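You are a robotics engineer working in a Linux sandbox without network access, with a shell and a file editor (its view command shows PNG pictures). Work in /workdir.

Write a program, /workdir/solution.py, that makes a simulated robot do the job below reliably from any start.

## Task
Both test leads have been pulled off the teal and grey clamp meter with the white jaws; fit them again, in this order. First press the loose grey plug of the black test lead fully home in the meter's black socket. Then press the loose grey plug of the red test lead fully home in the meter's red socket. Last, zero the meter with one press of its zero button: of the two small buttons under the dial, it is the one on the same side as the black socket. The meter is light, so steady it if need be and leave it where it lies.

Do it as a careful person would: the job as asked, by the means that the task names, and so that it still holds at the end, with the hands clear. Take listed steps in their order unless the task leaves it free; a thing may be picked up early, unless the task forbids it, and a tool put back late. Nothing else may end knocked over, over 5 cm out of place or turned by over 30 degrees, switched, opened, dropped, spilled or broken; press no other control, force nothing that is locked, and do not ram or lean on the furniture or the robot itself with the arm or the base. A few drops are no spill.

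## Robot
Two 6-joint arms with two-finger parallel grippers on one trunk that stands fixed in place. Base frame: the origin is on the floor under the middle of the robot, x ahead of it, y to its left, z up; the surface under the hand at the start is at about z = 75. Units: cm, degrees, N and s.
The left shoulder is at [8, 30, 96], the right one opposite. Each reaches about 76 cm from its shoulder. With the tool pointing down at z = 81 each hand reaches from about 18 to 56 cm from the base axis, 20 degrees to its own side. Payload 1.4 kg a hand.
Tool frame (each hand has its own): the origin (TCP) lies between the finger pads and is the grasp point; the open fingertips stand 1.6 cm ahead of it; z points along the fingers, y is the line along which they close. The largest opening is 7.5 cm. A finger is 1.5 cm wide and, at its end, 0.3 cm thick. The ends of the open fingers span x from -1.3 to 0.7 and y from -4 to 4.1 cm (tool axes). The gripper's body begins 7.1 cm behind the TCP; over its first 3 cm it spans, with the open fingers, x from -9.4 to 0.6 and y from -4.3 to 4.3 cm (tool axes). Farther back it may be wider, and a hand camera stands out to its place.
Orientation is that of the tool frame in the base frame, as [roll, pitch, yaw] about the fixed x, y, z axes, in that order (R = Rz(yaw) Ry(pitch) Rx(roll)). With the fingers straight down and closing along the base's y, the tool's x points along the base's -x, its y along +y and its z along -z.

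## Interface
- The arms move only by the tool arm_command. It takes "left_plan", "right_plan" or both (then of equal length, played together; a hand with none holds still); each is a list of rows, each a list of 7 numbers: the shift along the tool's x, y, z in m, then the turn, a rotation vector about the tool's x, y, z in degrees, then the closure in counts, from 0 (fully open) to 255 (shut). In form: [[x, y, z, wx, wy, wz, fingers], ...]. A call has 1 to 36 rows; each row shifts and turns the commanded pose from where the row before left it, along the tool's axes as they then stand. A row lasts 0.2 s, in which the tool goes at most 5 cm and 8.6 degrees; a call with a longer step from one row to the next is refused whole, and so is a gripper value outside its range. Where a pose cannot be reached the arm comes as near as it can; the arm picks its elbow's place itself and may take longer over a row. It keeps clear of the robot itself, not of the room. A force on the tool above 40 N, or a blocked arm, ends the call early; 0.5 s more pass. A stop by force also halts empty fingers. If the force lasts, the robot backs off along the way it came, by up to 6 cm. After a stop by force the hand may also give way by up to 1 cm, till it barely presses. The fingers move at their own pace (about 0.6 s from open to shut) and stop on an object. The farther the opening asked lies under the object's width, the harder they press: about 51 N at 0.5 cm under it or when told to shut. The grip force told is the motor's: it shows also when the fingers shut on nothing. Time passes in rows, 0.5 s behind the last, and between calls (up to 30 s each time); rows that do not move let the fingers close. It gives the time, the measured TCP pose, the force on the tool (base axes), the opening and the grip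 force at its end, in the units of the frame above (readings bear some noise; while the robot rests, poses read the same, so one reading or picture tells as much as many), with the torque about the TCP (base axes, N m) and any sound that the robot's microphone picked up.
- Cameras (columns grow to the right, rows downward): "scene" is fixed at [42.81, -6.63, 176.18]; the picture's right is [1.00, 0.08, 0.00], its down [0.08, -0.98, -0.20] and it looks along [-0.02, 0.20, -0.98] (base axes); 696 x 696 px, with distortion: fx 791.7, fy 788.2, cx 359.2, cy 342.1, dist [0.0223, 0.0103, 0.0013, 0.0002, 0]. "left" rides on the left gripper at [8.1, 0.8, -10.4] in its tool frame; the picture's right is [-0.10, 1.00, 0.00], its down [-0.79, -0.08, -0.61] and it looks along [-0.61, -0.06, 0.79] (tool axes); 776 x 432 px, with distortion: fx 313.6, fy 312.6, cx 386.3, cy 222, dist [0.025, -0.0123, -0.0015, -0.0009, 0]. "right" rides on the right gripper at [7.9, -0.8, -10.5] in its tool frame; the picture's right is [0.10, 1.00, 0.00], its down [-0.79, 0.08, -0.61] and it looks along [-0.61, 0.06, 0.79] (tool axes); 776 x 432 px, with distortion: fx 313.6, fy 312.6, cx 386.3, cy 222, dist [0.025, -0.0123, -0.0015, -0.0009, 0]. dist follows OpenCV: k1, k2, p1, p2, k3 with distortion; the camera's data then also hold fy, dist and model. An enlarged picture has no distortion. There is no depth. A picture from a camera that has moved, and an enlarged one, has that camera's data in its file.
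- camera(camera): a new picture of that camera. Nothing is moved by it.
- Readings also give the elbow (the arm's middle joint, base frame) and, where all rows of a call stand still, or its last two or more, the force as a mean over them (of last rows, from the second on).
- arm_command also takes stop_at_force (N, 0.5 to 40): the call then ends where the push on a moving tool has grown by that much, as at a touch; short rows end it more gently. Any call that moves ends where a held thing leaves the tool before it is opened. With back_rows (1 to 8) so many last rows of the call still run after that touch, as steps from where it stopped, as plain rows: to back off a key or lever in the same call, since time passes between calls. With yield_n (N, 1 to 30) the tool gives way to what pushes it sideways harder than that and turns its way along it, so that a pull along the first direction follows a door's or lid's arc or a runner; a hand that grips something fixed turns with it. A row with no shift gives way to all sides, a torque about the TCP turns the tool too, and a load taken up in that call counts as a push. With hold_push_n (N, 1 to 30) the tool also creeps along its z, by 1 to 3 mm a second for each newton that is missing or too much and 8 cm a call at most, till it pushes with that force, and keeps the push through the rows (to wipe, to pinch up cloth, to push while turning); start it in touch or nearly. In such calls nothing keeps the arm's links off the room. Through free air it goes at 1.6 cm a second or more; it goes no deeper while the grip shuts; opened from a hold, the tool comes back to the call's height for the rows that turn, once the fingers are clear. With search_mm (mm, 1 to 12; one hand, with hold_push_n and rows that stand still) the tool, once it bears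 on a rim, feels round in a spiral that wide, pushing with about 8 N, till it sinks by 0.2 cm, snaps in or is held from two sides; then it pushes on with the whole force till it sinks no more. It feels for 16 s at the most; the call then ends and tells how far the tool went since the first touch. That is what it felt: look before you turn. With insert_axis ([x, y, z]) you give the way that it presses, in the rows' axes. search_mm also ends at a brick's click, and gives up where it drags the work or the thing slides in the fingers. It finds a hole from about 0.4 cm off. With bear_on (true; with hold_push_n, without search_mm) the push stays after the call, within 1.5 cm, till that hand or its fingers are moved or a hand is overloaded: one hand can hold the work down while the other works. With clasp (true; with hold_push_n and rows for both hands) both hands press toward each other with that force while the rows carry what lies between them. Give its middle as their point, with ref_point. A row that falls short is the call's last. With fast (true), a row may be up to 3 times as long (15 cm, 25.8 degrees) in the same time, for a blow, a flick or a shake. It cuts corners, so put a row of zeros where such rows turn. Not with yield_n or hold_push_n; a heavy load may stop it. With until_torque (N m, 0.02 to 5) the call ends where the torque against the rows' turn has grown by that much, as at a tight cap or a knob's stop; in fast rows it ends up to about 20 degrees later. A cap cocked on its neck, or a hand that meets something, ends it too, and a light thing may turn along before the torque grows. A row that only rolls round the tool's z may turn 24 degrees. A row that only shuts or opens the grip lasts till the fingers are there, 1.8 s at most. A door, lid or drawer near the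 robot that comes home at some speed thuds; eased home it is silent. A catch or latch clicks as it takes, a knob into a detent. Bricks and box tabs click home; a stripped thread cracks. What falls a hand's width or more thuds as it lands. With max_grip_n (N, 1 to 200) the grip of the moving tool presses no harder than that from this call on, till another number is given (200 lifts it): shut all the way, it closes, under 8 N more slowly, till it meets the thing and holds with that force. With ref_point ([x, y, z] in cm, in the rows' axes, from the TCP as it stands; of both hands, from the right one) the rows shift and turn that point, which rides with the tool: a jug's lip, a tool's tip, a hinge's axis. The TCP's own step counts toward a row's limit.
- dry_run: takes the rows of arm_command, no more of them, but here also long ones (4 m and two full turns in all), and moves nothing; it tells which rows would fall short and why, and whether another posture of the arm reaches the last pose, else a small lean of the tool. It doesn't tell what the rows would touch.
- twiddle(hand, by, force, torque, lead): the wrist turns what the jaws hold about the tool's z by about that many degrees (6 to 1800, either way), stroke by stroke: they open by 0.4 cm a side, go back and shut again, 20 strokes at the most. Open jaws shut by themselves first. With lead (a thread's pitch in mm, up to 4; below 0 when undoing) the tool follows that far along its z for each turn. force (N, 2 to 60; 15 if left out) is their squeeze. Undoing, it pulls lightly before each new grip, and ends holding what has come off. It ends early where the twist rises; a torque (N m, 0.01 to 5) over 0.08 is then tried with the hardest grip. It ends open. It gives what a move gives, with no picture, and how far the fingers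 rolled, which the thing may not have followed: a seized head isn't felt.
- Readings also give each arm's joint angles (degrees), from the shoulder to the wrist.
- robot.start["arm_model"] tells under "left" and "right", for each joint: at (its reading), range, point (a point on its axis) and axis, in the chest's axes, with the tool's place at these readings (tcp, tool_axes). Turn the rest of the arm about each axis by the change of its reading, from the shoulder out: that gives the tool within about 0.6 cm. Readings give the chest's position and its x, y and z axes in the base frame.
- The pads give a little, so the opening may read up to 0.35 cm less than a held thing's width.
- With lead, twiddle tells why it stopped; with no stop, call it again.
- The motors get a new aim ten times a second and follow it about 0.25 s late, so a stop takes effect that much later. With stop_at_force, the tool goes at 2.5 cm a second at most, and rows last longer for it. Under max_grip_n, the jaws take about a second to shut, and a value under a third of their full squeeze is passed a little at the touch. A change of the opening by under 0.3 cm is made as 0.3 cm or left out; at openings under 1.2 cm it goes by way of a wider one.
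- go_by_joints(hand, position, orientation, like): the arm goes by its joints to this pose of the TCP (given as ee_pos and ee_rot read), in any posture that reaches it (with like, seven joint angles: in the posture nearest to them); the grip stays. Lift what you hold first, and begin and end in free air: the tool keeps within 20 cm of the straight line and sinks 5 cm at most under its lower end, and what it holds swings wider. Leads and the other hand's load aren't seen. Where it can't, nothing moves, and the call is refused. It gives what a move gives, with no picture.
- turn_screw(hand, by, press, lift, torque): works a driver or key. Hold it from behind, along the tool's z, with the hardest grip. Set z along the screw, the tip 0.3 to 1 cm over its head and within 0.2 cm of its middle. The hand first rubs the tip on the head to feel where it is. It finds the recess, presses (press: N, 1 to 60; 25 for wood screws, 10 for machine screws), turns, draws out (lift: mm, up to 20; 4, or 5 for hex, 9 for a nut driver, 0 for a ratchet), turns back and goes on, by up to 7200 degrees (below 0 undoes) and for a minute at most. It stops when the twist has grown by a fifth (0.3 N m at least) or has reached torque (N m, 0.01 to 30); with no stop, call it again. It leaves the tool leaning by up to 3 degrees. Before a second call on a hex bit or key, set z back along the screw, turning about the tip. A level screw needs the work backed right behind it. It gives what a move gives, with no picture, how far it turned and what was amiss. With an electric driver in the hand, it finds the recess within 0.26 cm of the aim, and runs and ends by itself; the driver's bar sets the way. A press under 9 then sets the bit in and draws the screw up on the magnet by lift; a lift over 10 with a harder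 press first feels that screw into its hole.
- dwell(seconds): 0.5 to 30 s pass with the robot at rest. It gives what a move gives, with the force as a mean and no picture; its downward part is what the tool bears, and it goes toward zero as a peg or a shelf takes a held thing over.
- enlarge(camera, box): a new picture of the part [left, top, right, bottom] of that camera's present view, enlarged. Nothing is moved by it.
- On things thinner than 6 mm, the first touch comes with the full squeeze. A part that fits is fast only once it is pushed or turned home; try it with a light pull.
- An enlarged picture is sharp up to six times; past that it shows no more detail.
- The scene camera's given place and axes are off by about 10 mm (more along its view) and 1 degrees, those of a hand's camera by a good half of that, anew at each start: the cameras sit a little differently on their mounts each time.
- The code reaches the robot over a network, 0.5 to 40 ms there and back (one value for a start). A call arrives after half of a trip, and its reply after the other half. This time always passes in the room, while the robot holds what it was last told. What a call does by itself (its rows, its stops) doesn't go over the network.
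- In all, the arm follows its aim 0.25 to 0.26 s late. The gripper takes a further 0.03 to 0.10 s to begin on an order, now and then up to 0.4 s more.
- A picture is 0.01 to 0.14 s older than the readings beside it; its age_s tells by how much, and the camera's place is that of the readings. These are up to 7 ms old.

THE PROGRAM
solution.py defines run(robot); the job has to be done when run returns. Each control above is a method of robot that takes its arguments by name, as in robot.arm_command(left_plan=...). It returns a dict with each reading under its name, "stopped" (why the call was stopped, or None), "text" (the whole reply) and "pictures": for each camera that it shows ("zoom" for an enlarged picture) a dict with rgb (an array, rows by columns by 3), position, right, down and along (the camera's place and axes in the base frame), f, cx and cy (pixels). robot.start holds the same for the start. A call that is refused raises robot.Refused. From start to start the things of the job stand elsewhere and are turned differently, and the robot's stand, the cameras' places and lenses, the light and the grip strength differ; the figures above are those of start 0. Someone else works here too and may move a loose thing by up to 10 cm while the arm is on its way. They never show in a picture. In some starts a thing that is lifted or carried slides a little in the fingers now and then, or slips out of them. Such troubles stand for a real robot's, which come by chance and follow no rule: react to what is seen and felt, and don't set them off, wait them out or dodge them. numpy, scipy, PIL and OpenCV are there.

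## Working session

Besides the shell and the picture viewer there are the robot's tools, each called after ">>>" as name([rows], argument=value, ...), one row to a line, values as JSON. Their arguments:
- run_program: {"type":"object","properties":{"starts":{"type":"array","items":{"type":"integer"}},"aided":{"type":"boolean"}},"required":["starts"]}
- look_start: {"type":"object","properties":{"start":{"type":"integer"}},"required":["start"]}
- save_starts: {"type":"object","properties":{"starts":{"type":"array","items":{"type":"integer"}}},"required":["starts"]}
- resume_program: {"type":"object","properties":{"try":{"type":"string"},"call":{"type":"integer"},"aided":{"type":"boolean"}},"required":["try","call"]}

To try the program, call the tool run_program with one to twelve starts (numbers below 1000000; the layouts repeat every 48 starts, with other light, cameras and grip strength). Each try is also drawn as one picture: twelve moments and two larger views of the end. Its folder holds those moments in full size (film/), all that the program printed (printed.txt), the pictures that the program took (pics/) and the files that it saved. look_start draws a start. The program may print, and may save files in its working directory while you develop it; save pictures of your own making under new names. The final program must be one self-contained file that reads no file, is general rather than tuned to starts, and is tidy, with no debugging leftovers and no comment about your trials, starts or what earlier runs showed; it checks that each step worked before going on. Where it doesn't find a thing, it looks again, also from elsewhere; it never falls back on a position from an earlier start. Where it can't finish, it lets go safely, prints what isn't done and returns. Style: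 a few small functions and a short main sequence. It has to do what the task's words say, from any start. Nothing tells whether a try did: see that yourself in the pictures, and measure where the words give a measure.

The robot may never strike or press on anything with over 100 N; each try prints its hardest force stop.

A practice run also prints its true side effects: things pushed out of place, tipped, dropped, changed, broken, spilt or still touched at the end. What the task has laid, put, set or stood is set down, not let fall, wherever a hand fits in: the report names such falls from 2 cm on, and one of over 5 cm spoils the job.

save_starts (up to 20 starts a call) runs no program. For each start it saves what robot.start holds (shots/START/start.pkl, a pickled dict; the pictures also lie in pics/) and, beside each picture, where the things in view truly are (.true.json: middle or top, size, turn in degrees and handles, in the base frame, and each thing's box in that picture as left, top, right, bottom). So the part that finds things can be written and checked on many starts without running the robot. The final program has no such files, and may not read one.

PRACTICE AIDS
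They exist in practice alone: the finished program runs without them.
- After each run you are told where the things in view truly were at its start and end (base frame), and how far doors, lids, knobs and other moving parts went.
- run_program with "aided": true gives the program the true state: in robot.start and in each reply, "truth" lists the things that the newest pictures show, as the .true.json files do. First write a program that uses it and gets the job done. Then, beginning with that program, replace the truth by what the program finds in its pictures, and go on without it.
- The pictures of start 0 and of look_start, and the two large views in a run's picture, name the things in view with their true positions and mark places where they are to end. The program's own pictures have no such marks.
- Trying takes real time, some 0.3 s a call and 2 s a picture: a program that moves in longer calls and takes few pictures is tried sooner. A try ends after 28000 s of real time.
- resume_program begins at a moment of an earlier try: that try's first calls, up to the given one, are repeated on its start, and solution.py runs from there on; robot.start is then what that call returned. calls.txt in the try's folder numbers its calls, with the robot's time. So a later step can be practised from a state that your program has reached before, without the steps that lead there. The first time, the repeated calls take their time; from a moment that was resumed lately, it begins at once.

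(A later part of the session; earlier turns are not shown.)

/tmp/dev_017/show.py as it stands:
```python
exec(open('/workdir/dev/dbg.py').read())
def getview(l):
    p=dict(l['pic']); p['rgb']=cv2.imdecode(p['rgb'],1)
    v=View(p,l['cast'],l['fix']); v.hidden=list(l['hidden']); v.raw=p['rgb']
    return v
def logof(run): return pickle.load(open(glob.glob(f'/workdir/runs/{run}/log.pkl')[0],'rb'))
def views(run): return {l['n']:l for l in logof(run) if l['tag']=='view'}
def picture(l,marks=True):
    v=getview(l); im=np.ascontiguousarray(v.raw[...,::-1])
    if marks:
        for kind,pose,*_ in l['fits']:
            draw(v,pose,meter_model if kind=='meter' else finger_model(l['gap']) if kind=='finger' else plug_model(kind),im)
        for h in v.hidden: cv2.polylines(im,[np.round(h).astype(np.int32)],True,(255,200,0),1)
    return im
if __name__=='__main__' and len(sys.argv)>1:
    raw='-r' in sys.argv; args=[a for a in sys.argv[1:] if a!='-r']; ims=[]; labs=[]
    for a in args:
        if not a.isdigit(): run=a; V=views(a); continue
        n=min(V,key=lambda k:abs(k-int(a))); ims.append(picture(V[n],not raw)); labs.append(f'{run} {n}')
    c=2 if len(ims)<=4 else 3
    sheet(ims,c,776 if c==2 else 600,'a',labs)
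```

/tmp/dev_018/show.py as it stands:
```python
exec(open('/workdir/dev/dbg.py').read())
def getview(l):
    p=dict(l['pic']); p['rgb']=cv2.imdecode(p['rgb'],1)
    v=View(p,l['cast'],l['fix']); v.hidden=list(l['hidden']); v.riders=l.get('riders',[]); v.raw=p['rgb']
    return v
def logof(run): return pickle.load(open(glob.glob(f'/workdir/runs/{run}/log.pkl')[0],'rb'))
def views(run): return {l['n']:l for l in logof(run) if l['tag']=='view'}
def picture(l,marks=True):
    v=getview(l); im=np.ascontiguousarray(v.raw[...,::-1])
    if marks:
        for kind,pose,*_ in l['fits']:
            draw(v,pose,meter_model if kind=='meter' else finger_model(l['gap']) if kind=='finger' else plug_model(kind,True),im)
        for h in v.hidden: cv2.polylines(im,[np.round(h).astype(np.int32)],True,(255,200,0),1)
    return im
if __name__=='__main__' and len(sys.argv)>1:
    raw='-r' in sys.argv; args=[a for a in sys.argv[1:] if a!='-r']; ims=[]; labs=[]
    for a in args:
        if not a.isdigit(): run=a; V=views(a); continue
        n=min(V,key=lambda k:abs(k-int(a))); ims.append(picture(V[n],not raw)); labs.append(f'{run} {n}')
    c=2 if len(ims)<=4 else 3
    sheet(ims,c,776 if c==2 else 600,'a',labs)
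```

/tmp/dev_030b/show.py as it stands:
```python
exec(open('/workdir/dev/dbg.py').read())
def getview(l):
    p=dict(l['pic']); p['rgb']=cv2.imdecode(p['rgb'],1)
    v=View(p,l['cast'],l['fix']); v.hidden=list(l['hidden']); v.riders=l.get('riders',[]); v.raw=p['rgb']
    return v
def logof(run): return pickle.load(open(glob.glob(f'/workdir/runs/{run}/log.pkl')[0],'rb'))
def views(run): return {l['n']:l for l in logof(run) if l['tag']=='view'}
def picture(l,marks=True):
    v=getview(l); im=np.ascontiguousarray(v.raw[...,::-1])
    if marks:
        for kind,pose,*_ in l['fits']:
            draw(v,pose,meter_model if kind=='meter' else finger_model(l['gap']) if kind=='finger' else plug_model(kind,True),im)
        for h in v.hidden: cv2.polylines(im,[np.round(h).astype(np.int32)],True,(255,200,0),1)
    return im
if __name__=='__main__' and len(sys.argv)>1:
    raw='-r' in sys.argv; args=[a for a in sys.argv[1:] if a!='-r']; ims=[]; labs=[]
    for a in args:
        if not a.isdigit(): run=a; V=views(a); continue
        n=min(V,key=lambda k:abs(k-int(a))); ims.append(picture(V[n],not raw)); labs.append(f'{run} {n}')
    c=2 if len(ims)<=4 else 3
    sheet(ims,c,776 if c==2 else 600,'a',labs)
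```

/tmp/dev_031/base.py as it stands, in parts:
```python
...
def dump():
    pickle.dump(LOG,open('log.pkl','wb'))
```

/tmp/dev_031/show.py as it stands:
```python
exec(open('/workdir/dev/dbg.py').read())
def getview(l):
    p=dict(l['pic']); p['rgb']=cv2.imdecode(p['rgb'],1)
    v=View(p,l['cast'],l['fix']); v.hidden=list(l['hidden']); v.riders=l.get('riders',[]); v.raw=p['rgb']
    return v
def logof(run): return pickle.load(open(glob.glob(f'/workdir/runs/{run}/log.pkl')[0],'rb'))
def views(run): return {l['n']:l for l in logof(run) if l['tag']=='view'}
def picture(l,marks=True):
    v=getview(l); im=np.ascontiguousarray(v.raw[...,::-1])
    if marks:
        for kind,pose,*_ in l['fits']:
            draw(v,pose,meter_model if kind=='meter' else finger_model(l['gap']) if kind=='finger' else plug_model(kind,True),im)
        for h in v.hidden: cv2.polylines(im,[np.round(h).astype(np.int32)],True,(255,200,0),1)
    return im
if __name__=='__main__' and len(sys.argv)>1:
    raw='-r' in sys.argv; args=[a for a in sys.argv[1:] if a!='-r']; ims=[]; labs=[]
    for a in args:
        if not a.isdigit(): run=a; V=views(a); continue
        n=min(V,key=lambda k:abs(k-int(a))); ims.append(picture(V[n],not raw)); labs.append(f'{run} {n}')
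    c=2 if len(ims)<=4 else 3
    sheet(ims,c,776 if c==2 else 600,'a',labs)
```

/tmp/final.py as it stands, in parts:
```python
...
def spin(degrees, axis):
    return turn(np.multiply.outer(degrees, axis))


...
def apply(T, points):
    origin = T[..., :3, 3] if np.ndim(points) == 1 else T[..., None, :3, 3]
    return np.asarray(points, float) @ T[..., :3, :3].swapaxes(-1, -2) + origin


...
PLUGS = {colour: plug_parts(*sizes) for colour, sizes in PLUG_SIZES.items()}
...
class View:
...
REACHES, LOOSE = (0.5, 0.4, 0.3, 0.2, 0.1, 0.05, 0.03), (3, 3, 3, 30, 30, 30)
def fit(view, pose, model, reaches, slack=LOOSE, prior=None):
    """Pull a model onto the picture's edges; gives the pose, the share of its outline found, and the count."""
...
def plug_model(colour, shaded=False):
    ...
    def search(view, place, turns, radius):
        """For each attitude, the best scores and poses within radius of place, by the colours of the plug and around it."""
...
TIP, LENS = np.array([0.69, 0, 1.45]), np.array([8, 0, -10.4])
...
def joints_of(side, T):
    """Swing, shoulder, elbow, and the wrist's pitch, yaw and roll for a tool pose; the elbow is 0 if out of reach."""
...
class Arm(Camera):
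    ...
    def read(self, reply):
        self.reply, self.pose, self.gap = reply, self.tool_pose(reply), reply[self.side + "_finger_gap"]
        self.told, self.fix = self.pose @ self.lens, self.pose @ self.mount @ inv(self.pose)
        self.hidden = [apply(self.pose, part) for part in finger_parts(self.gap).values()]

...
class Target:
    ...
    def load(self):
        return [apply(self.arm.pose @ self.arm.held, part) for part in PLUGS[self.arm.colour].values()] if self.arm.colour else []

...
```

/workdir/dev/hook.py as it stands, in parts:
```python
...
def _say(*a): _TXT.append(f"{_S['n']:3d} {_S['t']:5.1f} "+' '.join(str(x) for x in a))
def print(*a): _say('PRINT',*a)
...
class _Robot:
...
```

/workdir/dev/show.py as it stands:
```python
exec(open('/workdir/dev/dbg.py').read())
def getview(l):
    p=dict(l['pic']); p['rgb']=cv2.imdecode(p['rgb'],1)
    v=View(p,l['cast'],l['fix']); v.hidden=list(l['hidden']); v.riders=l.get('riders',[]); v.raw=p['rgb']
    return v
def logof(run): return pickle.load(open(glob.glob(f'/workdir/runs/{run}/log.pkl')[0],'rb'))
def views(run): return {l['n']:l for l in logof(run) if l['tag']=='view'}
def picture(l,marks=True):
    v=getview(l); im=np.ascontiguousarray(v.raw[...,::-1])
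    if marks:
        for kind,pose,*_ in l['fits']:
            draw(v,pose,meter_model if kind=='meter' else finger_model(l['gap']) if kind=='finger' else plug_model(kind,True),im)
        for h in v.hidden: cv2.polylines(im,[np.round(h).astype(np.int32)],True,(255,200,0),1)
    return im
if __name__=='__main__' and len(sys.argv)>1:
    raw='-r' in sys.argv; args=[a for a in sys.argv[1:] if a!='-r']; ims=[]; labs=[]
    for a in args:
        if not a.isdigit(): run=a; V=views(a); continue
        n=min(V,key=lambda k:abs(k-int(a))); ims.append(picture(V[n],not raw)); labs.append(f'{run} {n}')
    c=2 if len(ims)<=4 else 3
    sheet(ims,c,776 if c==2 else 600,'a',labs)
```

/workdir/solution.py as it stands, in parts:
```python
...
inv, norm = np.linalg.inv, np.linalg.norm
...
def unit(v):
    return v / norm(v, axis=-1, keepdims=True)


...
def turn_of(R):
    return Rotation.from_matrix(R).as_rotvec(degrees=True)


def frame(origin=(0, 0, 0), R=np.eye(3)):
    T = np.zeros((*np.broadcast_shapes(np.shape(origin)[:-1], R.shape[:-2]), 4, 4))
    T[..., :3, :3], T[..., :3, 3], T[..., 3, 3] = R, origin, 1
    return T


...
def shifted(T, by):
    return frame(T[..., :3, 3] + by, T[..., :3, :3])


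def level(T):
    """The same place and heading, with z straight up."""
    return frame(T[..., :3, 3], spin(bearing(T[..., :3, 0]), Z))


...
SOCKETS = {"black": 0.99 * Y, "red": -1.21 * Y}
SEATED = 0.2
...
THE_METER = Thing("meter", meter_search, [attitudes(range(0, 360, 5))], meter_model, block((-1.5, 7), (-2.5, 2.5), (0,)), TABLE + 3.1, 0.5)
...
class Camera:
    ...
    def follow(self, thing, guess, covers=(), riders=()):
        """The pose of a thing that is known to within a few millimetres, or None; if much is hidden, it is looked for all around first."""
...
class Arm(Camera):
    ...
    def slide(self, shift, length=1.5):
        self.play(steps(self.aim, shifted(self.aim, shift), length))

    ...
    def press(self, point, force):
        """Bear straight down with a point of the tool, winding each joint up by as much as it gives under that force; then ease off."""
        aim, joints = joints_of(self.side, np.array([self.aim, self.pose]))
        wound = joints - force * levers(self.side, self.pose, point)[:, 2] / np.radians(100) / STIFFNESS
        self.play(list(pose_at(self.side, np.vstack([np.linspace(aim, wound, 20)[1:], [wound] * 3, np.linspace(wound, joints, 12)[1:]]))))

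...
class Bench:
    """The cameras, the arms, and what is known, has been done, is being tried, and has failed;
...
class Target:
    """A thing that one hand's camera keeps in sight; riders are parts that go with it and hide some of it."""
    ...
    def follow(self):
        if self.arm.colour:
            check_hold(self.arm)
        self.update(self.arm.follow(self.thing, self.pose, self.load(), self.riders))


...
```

```bash
cd /workdir; cat > dev/t63.py <<'E'
exec(open('dev/show.py').read().split("if __name__")[0])
import re
rows=[]
for d in sorted(glob.glob('runs/03[013]_start*')):
    try: L=open(d+'/log.txt').read().split('\n'); M={l['n']:l for l in pickle.load(open(d+'/log.pkl','rb')) if l['tag']=='move'}
    except: continue
    ins=False; prev=None; nud=None; k=0
    for l in L:
        if 'CARRY' in l: ins=True
        if 'INSERT' in l or 'PRINT' in l: ins=False
        m=re.search(r' nudge \[(.*?)\]',l)
        if m: nud=np.array(m[1].split(),float)
        if ' settle' in l: k=0
        m=re.search(r'^ *(\d+) .*move (\w) (\d+) \[(.*?)\] h(-?\d+) t(-?\d+) .*F \[(.*?)\]',l)
        if m and int(m[1]) in M:
            cur=M[int(m[1])]
            if ins and nud is not None and prev is not None:
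                a=np.radians(int(m[5])); R=np.array([[np.cos(a),np.sin(a),0],[-np.sin(a),np.cos(a),0],[0,0,1]]); k+=1
                got=apply(cur['pose'],TIP)-apply(prev['pose'],TIP); asked=apply(cur['aim'],TIP)-apply(prev['aim'],TIP)
                rows.append((int(m[6]),k,*(R@nud),*(R@asked),*(R@got)))
            prev=cur; nud=None
A=np.array(rows); np.set_printoptions(precision=3,suppress=True)
for lo,hi in ((-20,28),(28,60)):
  for name,sel in (('first',A[:,1]==1),('later big free',(A[:,1]>1)&(A[:,4]<-0.6)&(A[:,10]<0.8*A[:,4])),('later mid free',(A[:,1]>1)&(A[:,4]<-0.2)&(A[:,4]>=-0.6)),('later small',(A[:,1]>1)&(A[:,4]>=-0.2)),('contact',(A[:,1]>1)&(A[:,4]<-0.6)&(A[:,10]>=0.8*A[:,4]))):
    B=A[sel&(A[:,0]>=lo)&(A[:,0]<hi)]
    print(lo,hi,name,len(B),'want',B[:,2:5].mean(0),B[:,2:5].std(0),'asked-want',(B[:,5:8]-B[:,2:5]).std(0),'got-asked',(B[:,8:11]-B[:,5:8]).mean(0),(B[:,8:11]-B[:,5:8]).std(0),'gain',np.polyfit(B[:,3],B[:,9],1).round(2))
E
python3 dev/t63.py
```

```text
-20 28 first 48 want [-0.061  0.029 -1.036] [0.239 0.163 0.419] asked-want [0.01  0.011 0.007] got-asked [ 0.014 -0.007  0.052] [0.094 0.11  0.242] gain [0.73 0.  ]
-20 28 later big free 12 want [-0.078 -0.055 -0.998] [0.112 0.059 0.177] asked-want [0.004 0.005 0.003] got-asked [0.026 0.015 0.03 ] [0.078 0.096 0.131] gain [ 0.17 -0.03]
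-20 28 later mid free 11 want [-0.074  0.037 -0.361] [0.143 0.176 0.076] asked-want [0.003 0.003 0.004] got-asked [-0.003 -0.03  -0.118] [0.045 0.058 0.105] gain [ 0.8  -0.02]
-20 28 later small 16 want [-0.002 -0.009 -0.104] [0.119 0.18  0.076] asked-want [0.006 0.007 0.009] got-asked [-0.025 -0.055 -0.057] [0.056 0.112 0.171] gain [ 0.67 -0.06]
-20 28 contact 57 want [-0.009  0.026 -1.073] [0.083 0.091 0.184] asked-want [0.005 0.008 0.004] got-asked [ 0.054 -0.015  0.616] [0.142 0.111 0.206] gain [ 0.61 -0.  ]
28 60 first 100 want [-0.049  0.031 -1.087] [0.231 0.213 0.436] asked-want [0.013 0.009 0.008] got-asked [0.023 0.027 0.11 ] [0.099 0.097 0.22 ] gain [0.77 0.03]
28 60 later big free 42 want [-0.003 -0.059 -1.167] [0.095 0.099 0.237] asked-want [0.005 0.006 0.004] got-asked [0.02  0.044 0.046] [0.09  0.078 0.123] gain [0.91 0.04]
28 60 later mid free 23 want [-0.129 -0.073 -0.376] [0.103 0.133 0.103] asked-want [0.003 0.004 0.004] got-asked [-0.009  0.009 -0.192] [0.088 0.073 0.196] gain [1.12 0.02]
28 60 later small 31 want [-0.023 -0.079 -0.061] [0.144 0.135 0.067] asked-want [0.029 0.009 0.021] got-asked [-0.008  0.01  -0.082] [0.066 0.069 0.124] gain [0.88 0.  ]
28 60 contact 95 want [-0.001 -0.033 -1.122] [0.095 0.101 0.206] asked-want [0.004 0.005 0.003] got-asked [0.098 0.056 0.495] [0.1   0.102 0.133] gain [0.78 0.05]
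```

```bash
cd /workdir; cat > dev/t64.py <<'E'
exec(open('dev/show.py').read().split("if __name__")[0])
import re
rows=[]
for d in sorted(glob.glob('runs/03[013]_start*')):
    try: L=open(d+'/log.txt').read().split('\n'); M={l['n']:l for l in pickle.load(open(d+'/log.pkl','rb')) if l['tag']=='move'}
    except: continue
    ins=False; prev=None; nud=None; k=0; tap=False
    for l in L:
        if 'CARRY' in l: ins=True
        if 'TAP' in l: tap=True
        if 'INSERT' in l or 'PRINT' in l or 'click' in l: ins=False; tap=False
        m=re.search(r' nudge \[(.*?)\]',l)
        if m: nud=np.array(m[1].split(),float)
        if ' settle' in l: k=0
        m=re.search(r'^ *(\d+) .*move (\w) (\d+) \[(.*?)\] h(-?\d+) t(-?\d+) .*F \[(.*?)\]',l)
        if m and int(m[1]) in M:
            cur=M[int(m[1])]; s=cur['side']
            if prev is not None and (ins and nud is not None or tap and nud is None):
                k+=1
                got=apply(cur['pose'],TIP)-apply(prev['pose'],TIP); asked=apply(cur['aim'],TIP)-apply(prev['aim'],TIP)
                rows.append((tap,k,got[2],asked[2],*(joints_of(s,cur['aim'])-joints_of(s,prev['aim'])),*(joints_of(s,cur['pose'])-joints_of(s,prev['pose'])),*(joints_of(s,prev['aim'])-joints_of(s,prev['pose']))))
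            prev=cur; nud=None
A=np.array(rows); np.set_printoptions(precision=2,suppress=True)
B=A[(A[:,0]==0)&~((A[:,3]<-0.6)&(A[:,2]>0.8*A[:,3]))]
for j in range(6):
    a,g,lag=B[:,4+j],B[:,10+j],B[:,16+j]; print('joint',j,'lag',np.mean(abs(lag)).round(2),end=' ')
    for lo,hi in ((0,0.02),(0.02,0.15),(0.15,0.4),(0.4,1),(1,5)):
        s=(abs(a)>=lo)&(abs(a)<hi); sg=np.where(a[s]>=0,1,-1) if lo else np.sign(lag[s]); e=(g[s]-a[s])*sg
        print(f'| {lo}-{hi} n{s.sum()} {e.mean():.2f}±{e.std():.2f}',end=' ')
    print()
T=A[A[:,0]==1]; print('tap',len(T),T[:,10:16].mean(0),T[:,10:16].std(0))
E
python3 dev/t64.py 2>/dev/null; awk '/TAP/{f=1} f' runs/033_start130/log.txt | head -24 | cut -c1-150
```

```text
joint 0 lag 0.18 | 0-0.02 n132 0.03±0.05 | 0.02-0.15 n57 0.02±0.06 | 0.15-0.4 n41 -0.04±0.07 | 0.4-1 n19 -0.07±0.10 | 1-5 n0 nan±nan 
joint 1 lag 0.63 | 0-0.02 n108 0.13±0.18 | 0.02-0.15 n14 0.01±0.14 | 0.15-0.4 n27 0.01±0.22 | 0.4-1 n59 -0.07±0.19 | 1-5 n41 -0.06±0.20 
joint 2 lag 0.64 | 0-0.02 n37 0.18±0.42 | 0.02-0.15 n11 -0.04±0.26 | 0.15-0.4 n22 0.11±0.34 | 0.4-1 n67 0.01±0.40 | 1-5 n112 -0.06±0.44 
joint 3 lag 0.79 | 0-0.02 n32 0.27±0.28 | 0.02-0.15 n7 0.35±0.33 | 0.15-0.4 n20 0.03±0.35 | 0.4-1 n40 0.05±0.42 | 1-5 n150 -0.04±0.39 
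joint 4 lag 0.45 | 0-0.02 n36 0.06±0.14 | 0.02-0.15 n105 -0.00±0.13 | 0.15-0.4 n63 0.02±0.21 | 0.4-1 n38 -0.01±0.18 | 1-5 n7 -0.02±0.25 
joint 5 lag 0.32 | 0-0.02 n131 0.07±0.12 | 0.02-0.15 n56 0.00±0.11 | 0.15-0.4 n38 0.04±0.16 | 0.4-1 n20 -0.01±0.14 | 1-5 n4 -0.12±0.28 
tap 138 [ 0.    0.04  0.04 -0.07 -0.01  0.01] [0.04 0.09 0.17 0.18 0.07 0.05]
129 204.8 TAP
129 204.8  nudge [ 0.03  0.16 -0.32]
130 208.6   move l 2 [65.24  1.19 80.93] h-59 t60 r4 lag [-0.03  0.2  -1.  ] F [0.8 0.1 1.9] gap 0.0 lee14
130 208.6  nudge [ 0.11 -0.07 -0.29]
131 209.5   move l 2 [65.41  1.18 80.6 ] h-59 t60 r5 lag [-0.09  0.15 -0.97] F [-0.3  0.   1.6] gap 0.0 lee14
132 210.3   move l 1 [65.4   1.2  80.51] h-59 t60 r5 lag [-0.11  0.14 -0.99] F [-0.9  0.3  1.5] gap 0.0 lee14
133 211.0   move l 1 [65.41  1.2  80.46] h-59 t60 r5 lag [-0.15  0.15 -1.05] F [ 0.3 -0.1  1.5] gap 0.0 lee14
134 211.8   move l 1 [65.36  1.21 80.35] h-60 t60 r5 lag [-0.13  0.15 -1.05] F [-11.    3.8   3.9] gap 0.0 lee14
135 212.7   move l 1 [65.41  1.11 80.32] h-60 t60 r5 lag [-0.2   0.26 -1.13] F [-11.9   4.8   3.3] gap 0.0 lee14
136 213.4   move l 1 [65.45  1.18 80.37] h-60 t60 r5 lag [-0.27  0.2  -1.29] F [-1.2  0.   1.7] gap 0.0 lee14
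137 214.2   move l 1 [65.46  1.19 80.32] h-60 t60 r5 lag [-0.31  0.2  -1.35] F [-3.8  1.   2.5] gap 0.0 lee14
138 214.9 HEARD click
138 214.9   move l 1 [65.48  1.17 80.28] h-60 t61 r5 lag [-0.36  0.23 -1.42] F [-4.1  0.9  3. ] gap 0.0 lee14
139 215.6   move l 1 [66.67  0.81 87.45] h-59 t64 r9 lag [ 0.17 -0.12  0.71] F [-2.7  0.3 -1.6] gap 0.0 lee14
139 215.6 DONE zero_meter
140 217.4   move l 6 [66.48  1.14 91.49] h-59 t64 r9 lag [0.28 0.03 1.65] F [-0.2 -0.7 -2.4] gap 0.0 lee12
141 218.3   move l 2 [66.4   1.32 93.53] h-59 t64 r9 lag [0.33 0.04 1.54] F [-2.5  0.1 -2.8] gap 0.0 lee10
142 219.9   move l 3 [66.37  1.29 93.71] h-59 t64 r9 lag [0.36 0.07 1.36] F [ 0.  -0.3 -2. ] gap 7.5 lee10
143 224.5   move l 20 [25.23 45.19 93.9 ] h34 t15 r-0 lag [-0.23 -0.19  0.1 ] F [2.7 1.  1.1] gap 7.5 lee15
144 224.5  fit scene meter [64.38 -0.36 79.04] z[0.02 0.11 0.99] h-5 0.79 376 moved [-0.39  0.11  0.94] 0
144 224.5 SURVEY [64.77 -0.47 78.1 ] z[0.02 0.11 0.99] h-5 ['black', 'red'] True
144 224.5 END
```

```bash
cd /workdir; cat > dev/mkexp.py <<'E'
# python3 dev/mkexp.py RUN CALL HELDVIEW body.py : a program that resumes with a plug in the hand over the meter
import sys; ARGS=sys.argv[1:]; sys.argv=sys.argv[:1]
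exec(open('dev/show.py').read().split("if __name__")[0])
run,call,hv,body=ARGS[0],int(ARGS[1]),int(ARGS[2]),ARGS[3]
L=logof(run); V=views(run); l=V[hv]; side=l['cam']; kind,plug,*_=l['fits'][0]
mount=inv(l['pose'])@l['fix']@l['pose']; held=inv(l['pose'])@plug
aim=[m for m in L if m['tag']=='move' and m['side']==side and m['n']<=call][-1]['aim']
meter=[v for v in L if v['tag']=='view' and v['cam']==side and v['n']<=call and v['fits'] and v['fits'][-1][0]=='meter'][-1]['fits'][-1][1]
src=''.join(open(f).read() for f in sorted(glob.glob('dev/p[1-6]_*.py')))+open('dev/hook.py').read()
src+=f'''
def run(robot):
    pics={{c:robot.camera(camera=c)['pictures'][c] for c in ('scene','left','right')}}
    start=dict(robot.start,pictures=pics); robot=_Robot(robot); robot.start=start; _S['n']={call}; globals()['_LIMIT']=9999
    bench=Bench(robot); arm=bench.arms[{side!r}]; arm.mount=np.array({mount.tolist()}); arm.cast=np.array({l['cast'].tolist()}); arm.read(start)
    arm.aim=np.array({aim.tolist()}); arm.held=arm.taken=np.array({held.tolist()}); arm.colour={kind!r}; arm.opening=0; arm.way=-Z
    j,f=joints_of(arm.side,np.array([arm.aim,shifted(arm.aim,-Z)])); rates=f-j+[0.15,0.06,0.15,-0.06,0,0.5]; arm.senses=np.sign(rates-0.3*np.sign(rates[0])*np.eye(6)[4])
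    meter=Target.__new__(Target); meter.arm,meter.thing,meter.pose,meter.riders,meter.keeps_twist=arm,THE_METER,np.array({meter.tolist()}),[],False
    seat=frame(SOCKETS[arm.colour]+SEATED*Z,level(inv(meter.pose)@arm.pose@arm.held)[:3,:3])
    try: body(bench,arm,meter,seat)
    except Exception: _say('CRASH',_tb.format_exc())
    _pickle.dump(_LOG,open('log.pkl','wb')); open('log.txt','w').write('\\n'.join(_TXT)+'\\n')
'''+open(body).read()
open('solution.py','w').write(src)
E
cat > /tmp/b1.py <<'E'
def body(bench,arm,meter,seat):
    def show():
        meter.follow(); rel=inv(meter.pose)@arm.pose@arm.held; side=arm.pose[:3,1]
        off=meter.pose[:3,:3]@(rel[:3,3]-seat[:3,3]); _say('LAT',round(off@side,3),'z',rel[2,3].round(2),'tilt',turn_of((inv(seat)@rel)[:3,:3])); return off@side*side
    off=show()
    for k in range(4):
        arm.slide(-0.25*unit(off)); show()
    arm.press(arm.held[:3,3],17); show()
E
python3 dev/mkexp.py 033_start137 127 123 /tmp/b1.py
```

```text
(no output)
```

>>> resume_program(try="033_start137", call=127)

```text
start 137: the program ran to its end; ended at 184 s after 20 calls; force stops 0; side effects: meter black plug is still touched; picture: runs/035_start137/film.png
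truly, at the start (base frame, cm): black meter plug middle [49.8, 5.1, 76.4], turned -157.0 degrees; clamp meter middle [47.4, -4.4, 76.5], turned 88.0 degrees; red meter plug middle [35.2, -13.0, 75.7], turned 152.0 degrees; meter zero button middle [53.8, -5.7, 78.1], slid to -0.0 (shut 0.0, open 0.1); circuit board middle [43.6, -31.6, 78.6], turned 177.0 degrees; board holder middle [43.6, -31.6, 77.9], turned 177.0 degrees; probe station middle [42.8, -35.5, 76.4], turned 176.0 degrees; needle point three middle [44.6, -38.0, 78.8], turned to 0.2 degrees (shut 0.0, open -6.0); red hook-up wire middle [46.8, -23.6, 78.3]; blue hook-up wire middle [46.3, -23.4, 78.1]; needle point two middle [45.9, -38.2, 78.8], turned to 0.2 degrees (shut 0.0, open -6.0); black hook-up wire middle [47.0, -23.6, 78.0]; probe needle four middle [42.2, -40.4, 78.9], slid to 0.0 (shut 0.0, open 1.2); needle post six middle [39.5, -40.5, 78.7], turned to 0.0 degrees (shut 0.0, open 25.0); needle post seven middle [38.1, -40.4, 78.7], turned to 0.0 degrees (shut 0.0, open 25.0); needle post five middle [40.9, -40.5, 78.7], turned to 0.0 degrees (shut 0.0, open 25.0)
truly, at the end (base frame, cm): black meter plug middle [59.3, -5.5, 79.5], turned -37.0 degrees; clamp meter middle [47.6, -3.3, 76.5], turned 86.0 degrees; red meter plug middle [34.4, -7.6, 75.6], turned -169.0 degrees; meter zero button middle [54.0, -4.9, 78.1], slid to -0.0 (shut 0.0, open 0.1); meter hold button middle [54.2, -2.7, 78.1], slid to -0.0 (shut 0.0, open 0.1); meter dial middle [51.1, -3.6, 78.5], turned to 35.0 degrees (shut 0.0, open 105.0); debug adapter middle [51.6, -16.3, 76.4], turned -180.0 degrees; clamp jaw trigger middle [44.4, -6.3, 76.5], turned to -0.0 degrees (shut 0.0, open 18.0); usb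 stick middle [63.9, 5.9, 75.4], turned -110.0 degrees; small usb plug middle [62.1, -17.7, 76.0], turned -73.0 degrees; ribbon cable middle [51.4, -18.7, 76.4], turned to -0.1 degrees (shut 0.0, open 80.0); cartridge fuse middle [59.5, 10.0, 75.3], turned -11.0 degrees; ribbon cable middle [51.4, -20.4, 76.6], turned to -0.0 degrees (shut 0.0, open 80.0); ribbon cable middle [52.2, -22.6, 77.0], turned to 0.2 degrees (shut 0.0, open 80.0); probe needle seven middle [36.8, -44.1, 78.9], slid to 0.0 (shut 0.0, open 1.2); debug programmer middle [63.5, -22.2, 76.3], turned -73.0 degrees
truly, parts that move: meter zero button slides from 0 (shut) to 1 (open) mm: -0 at the start, -0 to -0 on the way, -0 at the end; needle point three turns from 0 (shut) to -6 (open) degrees: 0.2 at the start, 0.2 to 0.2 on the way, 0.2 at the end; needle point two turns from 0 (shut) to -6 (open) degrees: 0.2 at the start, 0.2 to 0.2 on the way, 0.2 at the end; probe needle four slides from 0 (shut) to 12 (open) mm: 0 at the start, 0 to 0 on the way, 0 at the end; needle post six turns from 0 (shut) to 25 (open) degrees: 0 at the start, 0 to 0 on the way, 0 at the end; needle post seven turns from 0 (shut) to 25 (open) degrees: 0 at the start, 0 to 0 on the way, 0 at the end; needle post five turns from 0 (shut) to 25 (open) degrees: 0 at the start, 0 to 0 on the way, 0 at the end; meter hold button slides from 0 (shut) to 1 (open) mm: -0 at the start, -0 to -0 on the way, -0 at the end
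```

```bash
cd /workdir; cut -c1-170 runs/035_start137/log.txt
```

```text
128   0.0  fit left black [57.92 -4.09 77.6 ] z[ 0.08 -0.04  1.  ] h-3 0.59 22 moved [ 0.03 -0.04  0.11] 0
128   0.0  fit left black [57.87 -4.07 77.58] z[ 0.2  -0.08  0.98] h-4 0.75 25 moved [-0.45  0.03  0.01] 8
129   0.0  fit left meter [57.94 -3.23 77.36] z[ 0.05 -0.02  1.  ] h176 0.81 266 moved [-0.01 -0.   -0.  ] 0
129   0.0   base [ 0.03 -0.14  0.23]
129   0.0 LAT 0.138 z 0.23 tilt [ 2.96  9.14 -1.39]
130 173.3   move l 1 [57.52 -4.22 79.83] h-12 t41 r2 lag [-0.2   0.13 -1.07] F [-9.   6.6  3.3] gap 0.99 lee8
131 173.3  fit left black [57.81 -4.18 77.55] z[ 0.21 -0.08  0.97] h-4 0.71 23 moved [-0.    0.02  0.  ] 0
132 173.3  fit left meter [57.91 -3.34 77.35] z[ 0.05 -0.02  1.  ] h176 0.79 257 moved [-0.04 -0.11 -0.01] 0
132 173.3   base [ 0.05 -0.15  0.21]
132 173.3 LAT 0.139 z 0.21 tilt [ 3.06  9.54 -1.29]
133 174.4   move l 1 [57.54 -4.34 79.87] h-12 t41 r2 lag [-0.27  0.   -1.12] F [-7.3  6.   2.6] gap 0.99 lee8
134 174.4  fit left black [57.84 -4.3  77.57] z[ 0.21 -0.08  0.97] h-4 0.71 23 moved [ 0.   -0.   -0.01] 0
135 174.4  fit left meter [57.88 -3.43 77.36] z[ 0.05 -0.02  1.  ] h176 0.80 269 moved [-0.03 -0.1   0.01] 0
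135 174.4   base [-0.01 -0.12  0.22]
135 174.4 LAT 0.125 z 0.22 tilt [ 3.02  9.52 -1.38]
136 175.4   move l 1 [57.5  -4.42 79.87] h-12 t41 r2 lag [-0.28 -0.16 -1.13] F [-6.8  6.8  2.7] gap 0.99 lee8
137 175.4  fit left black [57.79 -4.4  77.59] z[ 0.21 -0.08  0.97] h-4 0.71 24 moved [-0.   -0.03  0.02] 0
138 175.4  fit left meter [57.82 -3.51 77.38] z[ 0.05 -0.02  1.  ] h176 0.83 277 moved [-0.06 -0.07  0.01] 0
138 175.4   base [-0.02 -0.1   0.23]
138 175.4 LAT 0.101 z 0.23 tilt [ 3.13  9.56 -1.42]
139 176.3   move l 1 [57.57 -4.62 79.85] h-12 t41 r3 lag [-0.4  -0.21 -1.12] F [-5.3  6.6  2.5] gap 0.99 lee7
140 176.3  fit left black [57.84 -4.54 77.58] z[ 0.21 -0.09  0.97] h-4 0.79 26 moved [-0.02  0.05  0.01] 0
141 176.3  fit left meter [57.83 -3.55 77.37] z[ 0.05 -0.02  1.  ] h176 0.81 278 moved [ 0.01 -0.04 -0.01] 0
141 176.3   base [-0.07 -0.    0.23]
141 176.3 LAT 0.015 z 0.23 tilt [ 3.38  9.4  -0.95]
142 183.7   move l 33 [57.61 -4.59 79.94] h-12 t41 r3 lag [-0.04 -0.03 -0.09] F [ 8.7 -7.3  0.4] gap 0.99 lee7
142 183.7 PRESS 17
143 183.7  fit left black [57.91 -4.53 77.66] z[ 0.2  -0.09  0.98] h-4 0.76 25 moved [ 0.01 -0.02 -0.01] 0
144 183.7  fit left meter [57.95 -3.51 77.41] z[ 0.05 -0.02  1.  ] h176 0.77 264 moved [0.13 0.04 0.05] 0
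144 183.7   base [-0.01  0.03  0.26]
144 183.7 LAT -0.022 z 0.26 tilt [ 3.54  8.89 -0.84]
```

```bash
cd /workdir; awk '$1>=91 && $1<=126' runs/033_start137/log.txt | grep 'fit left black' | cut -c1-150; python3 dev/show.py 033_start137 -r 93 117 123 126
```

```text
 93 119.3  fit left black [44.95  9.18 77.26] z[ 0.04 -0.11  0.99] h-114 0.76 28 moved [-0.07  0.06  0.13] 2
112 156.6  fit left black [51.34 17.9  99.46] z[-0.33  0.05  0.94] h-94 0.64 27 moved [ 0.07  0.01 -0.13] 2
112 156.6  fit left black [51.33 18.34 99.56] z[-0.32  0.07  0.94] h-86 0.71 30 moved [0.02 0.84 0.1 ] 8
115 161.6  fit left black [53.11 -5.35 83.02] z[-0.05  0.    1.  ] h1 0.79 32 moved [-0.06  0.13  0.02] 3
117 166.2  fit left black [58.01 -4.72 79.68] z[ 0.1  -0.01  0.99] h-2 0.88 36 moved [ 0.16 -0.13 -0.09] 4
120 167.6  fit left black [57.82 -4.32 79.23] z[ 0.08 -0.04  1.  ] h-2 0.87 35 moved [-0.07  0.07  0.02] 2
123 169.0  fit left black [57.96 -4.16 78.32] z[ 0.08 -0.04  1.  ] h-3 0.82 33 moved [ 0.11 -0.02 -0.03] 0
126 171.1  fit left black [57.81 -4.06 77.64] z[ 0.07 -0.04  1.  ] h-4 0.53 20 moved [-0.09 -0.02  0.17] 1
126 171.1  fit left black [57.88 -4.07 77.57] z[ 0.21 -0.08  0.98] h-4 0.71 24 moved [-0.33  0.01 -0.04] 8
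```

View /workdir/viz/a.png

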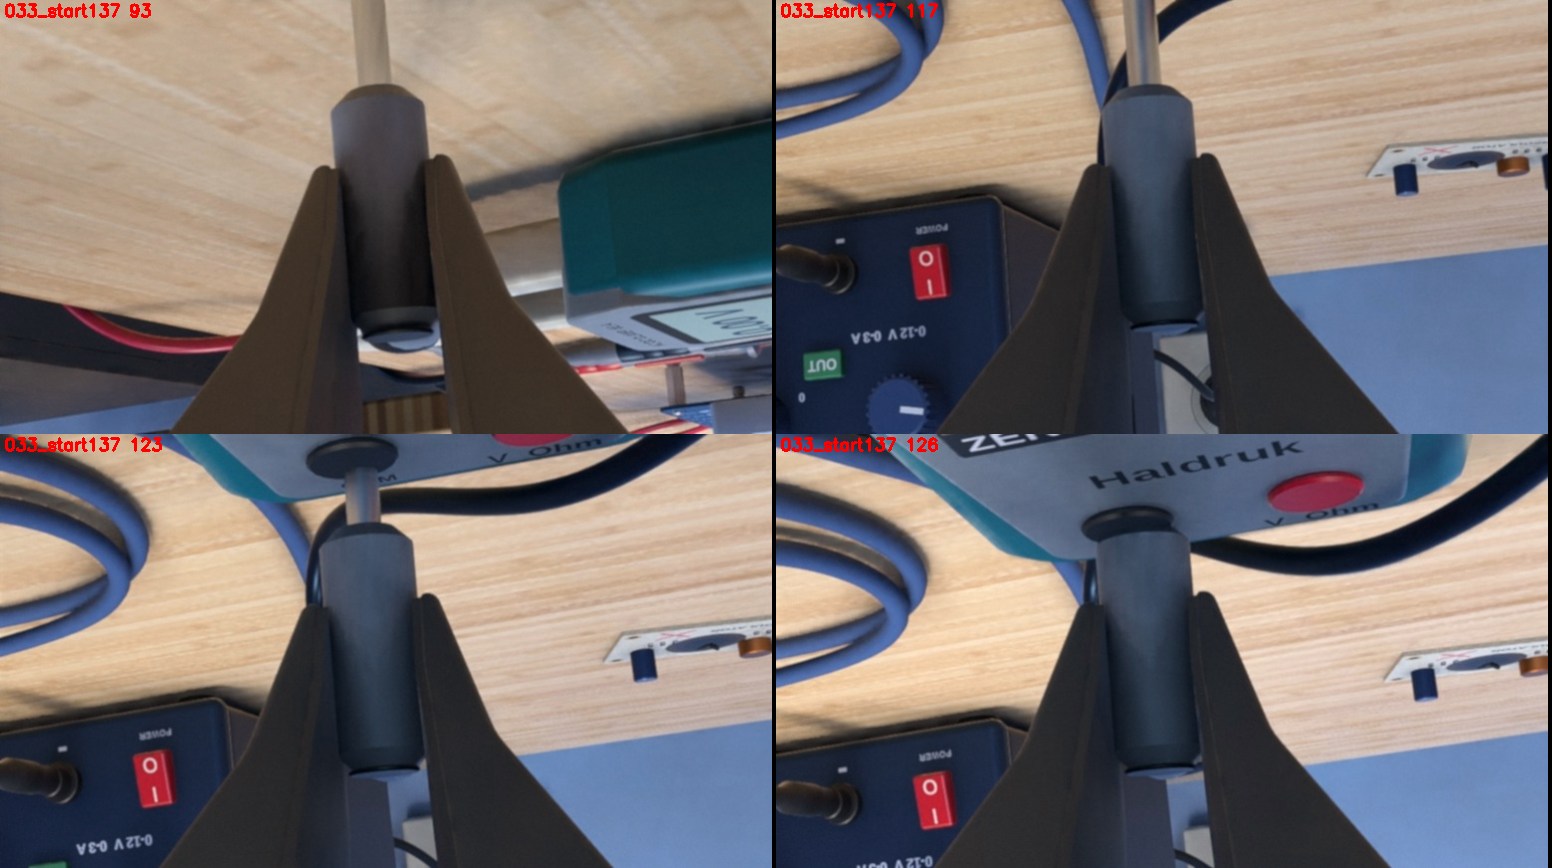

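```bash
cd /workdir; cat > dev/t65.py <<'E'
# free-pitch in-hand fits for each hold
import sys; ARGS=sys.argv[1:]; sys.argv=sys.argv[:1]
exec(open('dev/show.py').read().split("if __name__")[0])
import re
def holds(run):
    L=open(f'runs/{run}/log.txt').read().split('\n'); out=[]; cur=None
    for l in L:
        n=int(l.split()[0]) if l.split() and l.split()[0].isdigit() else None
        if 'TAKEN' in l: cur=dict(a=n,ev=[]); out.append(cur)
        if cur and 'b' not in cur:
            if 'CARRY' in l: cur['ev'].append(l.split('CARRY')[1])
            if 'PRESS' in l: cur['ev'].append(f'P{n}')
            if 'INSERT True' in l or 'PRINT' in l: cur['b']=n; cur['ev'].append('OK' if 'True' in l else 'X')
    return [h for h in out if any('yaw' in e for e in h['ev'])]
if __name__=='__main__':
  for run in ARGS:
    V=views(run)
    for h in holds(run):
        ls=[l for n,l in V.items() if h['a']<n<=h.get('b',9999) and l['fits'] and l['fits'][0][0] in PLUGS and l['pose'] is not None and l['gap']<1.2]
        if not ls: continue
        ref=inv(ls[0]['pose'])@ls[0]['fits'][0][4]; line=''; 
        for l in ls[:16]:
            v=getview(l); c=l['fits'][0][0]; model=plug_model(c,True); used=l['fits'][0][1]; mid=frame(1.2*Z)
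            starts=[used@mid@frame(R=spin(a,Y))@inv(mid) for a in (0,-7,7)]
            R=[fit(v,s,model,REACHES[2:],slack=(0.5,0.1,0.5,1,12,2),prior=used) for s in starts]
            p,sh,ct=max(R,key=lambda r:r[1])
            f=lambda P: turn_of((inv(ref)@inv(l['pose'])@P)[:3,:3])[1]
            line+=f" {f(used):.0f}/{f(p):.0f}"
        print(run[4:],h['a'],c[0],'f%d'%(ref[0,0]>0),*h['ev'],'\n      ',line,flush=True)
E
python3 dev/t65.py 033_start137 031_start76 033_start124 033_start132 033_start106 031_start77 031_start84 033_start130 033_start101
```

```text
start137 91 b f0  yaw 180 sl0 h-6 t46 r0 P128 P131 P152 P155 X 
        2/3 1/5 -2/-5 2/3 1/1 1/2 0/10 9/11 10/11 10/3 10/4 9/4 10/6 10/10 10/7 11/12
start137 231 b f0  yaw 126 sl4 h-68 t37 r-3 P253 P276 
        -0/8 -0/10 1/10 9/11 9/10 9/9 9/4 10/10 9/8 9/10 10/9 10/9 10/13 9/19 10/10 10/8
start76 39 b f0  yaw 144 sl0 h-42 t39 r-4 P90 P93 P96 P113 P116 P119 P133 P136  yaw 180 sl0 h-13 t47 r-4 P180 P184 P188 P207 P233 X 
        1/0 -0/9 -4/-10 -9/-18 -9/-18 -6/-1 -9/-5 -8/-18 -5/-0 4/-1 0/-18 -0/-9 0/2 0/7 0/1 0/-3
start76 295 b f0  yaw 84 sl0 h-104 t39 r6 P318 OK 
        0/2 0/6 -6/-3 -3/4 -4/-3 -3/-3 -4/-4 -4/-4 -4/-4
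start76 432 r f0  yaw 168 sl0 h-17 t31 r-1 P449 OK 
        0/0 0/-0 0/0 0/0 0/0 0/-0 1/2
start124 39 b f0  yaw 174 sl0 h0 t44 r2 P75 OK 
        2/2 1/3 1/2 1/5 3/5 3/4 2/-3 1/13
start124 101 r f0  yaw 174 sl0 h-3 t24 r1 P134 P137 P156 OK 
        0/0 1/1 1/1 1/1 1/1 1/-0 1/-0 1/2 1/1 1/1 1/1 1/1 1/0 2/4
start132 33 b f0  yaw 174 sl0 h-96 t48 r-0 P53 OK 
        0/3 0/4 0/5 0/4 -0/3 0/3 1/4 -0/1
start132 201 r f1  yaw 12 sl4 h-80 t33 r2 P222 OK 
        0/0 -0/-0 -0/-0 0/0 0/0 -0/-0 -0/-0 -3/-5
start106 119 b f0  yaw 138 sl4 h-42 t47 r-1 X 
        0/9 0/6 -1/2 -0/2
start106 161 b f0  yaw 168 sl4 h-12 t48 r1 P188 OK 
        2/2 2/17 3/5 3/5 3/4 0/4 2/4 2/4 3/4 1/13
start106 212 r f1  yaw -30 sl4 h-32 t39 r1 P234 OK 
        1/1 1/1 0/0 1/-4 0/0 0/0 0/1 1/2
start77 34 b f0  yaw 54 sl0 h53 t40 r-3 P57 P60 OK 
        1/2 3/11 1/2 1/4 1/2 1/1 1/1 1/2 1/1 3/10
start77 87 r f1  yaw -168 sl0 h21 t36 r-7 P110 OK 
        1/0 1/0 0/0 1/0 1/1 1/-0 0/-0 0/-1 1/1
start84 32 b f0  yaw 174 sl0 h-95 t46 r-0 P61 P64 OK 
        2/0 2/5 0/3 1/4 2/3 1/2 -0/-2 1/3 1/4 1/12 0/1 0/-5
start84 169 r f1  yaw -174 sl8 h88 t29 r6 X 
        2/2 2/2 2/2 2/2 2/2
start84 308 r f1  yaw 12 sl4 h-93 t34 r-0 P358 OK 
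        -1/-1 -1/-1 -1/-1 -1/-1 -1/-1 -1/-1 -1/-1 -1/-1 -1/-1 -1/-1 -1/-1 -1/-1 -1/-1 -1/-1 -1/-1 -1/-1
start130 31 b f1  yaw 162 sl0 h-22 t40 r-6 P51 OK 
        -0/-6 -4/-5 -4/-6 -5/-6 -5/-7 -5/-8 -5/-30 -5/-16
start130 82 r f1  yaw 174 sl0 h-12 t41 r-8 P102 OK 
        1/0 -0/-2 -0/-1 1/-0 1/1 1/1 1/1 1/1
start101 31 b f1  yaw 126 sl0 h-29 t41 r-4 P52 P82 OK 
        1/1 1/1 1/1 -0/4 0/2 0/2 0/7 -2/-13 0/-2 -0/2 -0/2 -1/-7 0/3 -1/9 -0/1 -0/-22
start101 109 r f1  yaw -168 sl4 h32 t36 r-4 P133 OK 
        1/1 1/1 1/1 1/1 1/1 0/-3 0/-2 1/1 4/1
```

```bash
cd /workdir; awk '($1>=73 && $1<=80)||($1>=123 && $1<=130)' runs/033_start106/log.txt | grep -v REHEARSE| cut -c1-150; awk '($1>=183 && $1<=185)' runs/033_start137/log.txt | cut -c1-150;  python3 dev/show.py 033_start106 77 79 129 130 033_start137 185 199
```

```text
 73 125.6   move r 4 [33.69 15.15 83.95] h155 t-0 r-8 lag [ 0.49 -0.01  1.12] F [ 1.9  1.  -3.3] gap 0.59 lee10
 73 125.6 BEGIN hand_over
 76 134.5   move r 37 [40.22 -1.07 89.03] h-54 t-22 r26 lag [-0.02  0.07  0.87] F [ 3.5  1.6 -1.3] gap 0.59 lee34
 77 134.5  fit right black [37.1  -0.18 88.18] z[0.64 0.39 0.66] h-45 0.67 86 moved [ 0.1  -0.08  0.04] 1
 77 134.5  fit right black [37.07 -0.21 88.24] z[0.69 0.42 0.59] h-48 0.73 91 moved [-0.31  0.24  0.17] 6
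 78 140.2   move l 22 [43.68  5.12 94.72] h-31 t15 r-50 lag [-0.01 -0.3  -0.14] F [-6.9  1.7  0.8] gap 2.24 lee28
 79 140.2  fit left black [36.94  2.29 90.34] z[0.62 0.61 0.49] h-33 0.56 57 moved [-0.13  2.49  2.1 ] 20
 79 140.2 PRINT Starting this step again: the plug is not where it was.
 80 144.0   move l 3 [43.7   5.15 94.75] h-30 t15 r-50 lag [-0.03 -0.33 -0.17] F [ 1.5 -0.7 -0.3] gap 7.5 lee28
123 212.2  fit left black [42.08 16.88 81.52] z[0.38 0.15 0.92] h-46 0.31 9 moved [0.06 0.02 0.05] 1
123 212.2  fit left black [42.05 17.25 81.57] z[0.38 0.15 0.91] h-48 0.41 15 moved [-0.3   0.65  0.12] 2
123 212.2  fit left black [41.26 18.19 82.07] z[ 0.51 -0.07  0.86] h-56 0.54 14 moved [-1.37  1.88  0.68] 15
124 216.3   move l 11 [61.65  3.12 84.73] h-42 t47 r-1 lag [ 0.25 -0.45 -0.08] F [-2.1  1.6  0.4] gap 0.99 lee17
125 216.3  fit left meter [64.44  1.26 77.51] z[ 0.01 -0.03  1.  ] h180 0.54 195 moved [-0.36  0.37 -0.1 ] 2
126 216.3  fit left black [62.15  2.5  82.35] z[-0.04  0.07  1.  ] h-41 0.72 31 moved [-0.2   0.09 -0.04] 2
126 216.3 CARRY yaw 138 sl4 h-42 t47 r-1
126 216.3  settle [ 2.25 -2.26 -2.84] 3.0
127 220.4   move l 10 [64.15  0.36 82.65] h-43 t46 r1 lag [ 0.05 -0.03 -0.76] F [-2.8  0.9  1.6] gap 0.99 lee5
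128 220.4  fit left black [64.8  -0.27 80.22] z[-0.05  0.02  1.  ] h-42 0.47 22 moved [ 0.1  -0.1  -0.03] 1
128 220.4  fit left black [64.32  0.26 80.39] z[-0.02 -0.02  1.  ] h-45 0.63 27 moved [-0.77  0.8   0.15] 4
129 220.4  fit left meter [64.62  1.55 77.65] z[ 0.02 -0.    1.  ] h179 0.51 167 moved [0.18 0.3  0.15] 2
129 220.4  fit left meter [64.04  1.87 77.9 ] z[-0.01 -0.04  1.  ] h-179 0.28 84 moved [-0.4   0.61  0.39] 2
130 220.4  fit left meter [64.61  1.55 77.65] z[ 0.02 -0.02  1.  ] h180 0.48 170 moved [0.18 0.29 0.15] 0
130 220.4 PRINT Starting this step again: the meter is not where it was.
130 220.4 BEGIN lay_down
183 244.8 PLUG black [40.02 10.39 75.54] z[-0.99 -0.14  0.03] h-82 anchor [18.73 -6.13] free inf ease -124 lacks -inf spots 110
184 262.6   move r 20 [36.33  6.08 84.53] h99 t21 r-10 lag [-0.4   0.31  0.05] F [-4.5 -6.2  1. ] gap 1.89 lee34
185 262.6  fit right black [38.12 11.15 76.91] z[-0.98 -0.17  0.05] h-82 0.55 88 moved [-0.31  0.08 -0.19] 37
185 262.6 PRINT Starting this step again: the plug is not where it was.
```

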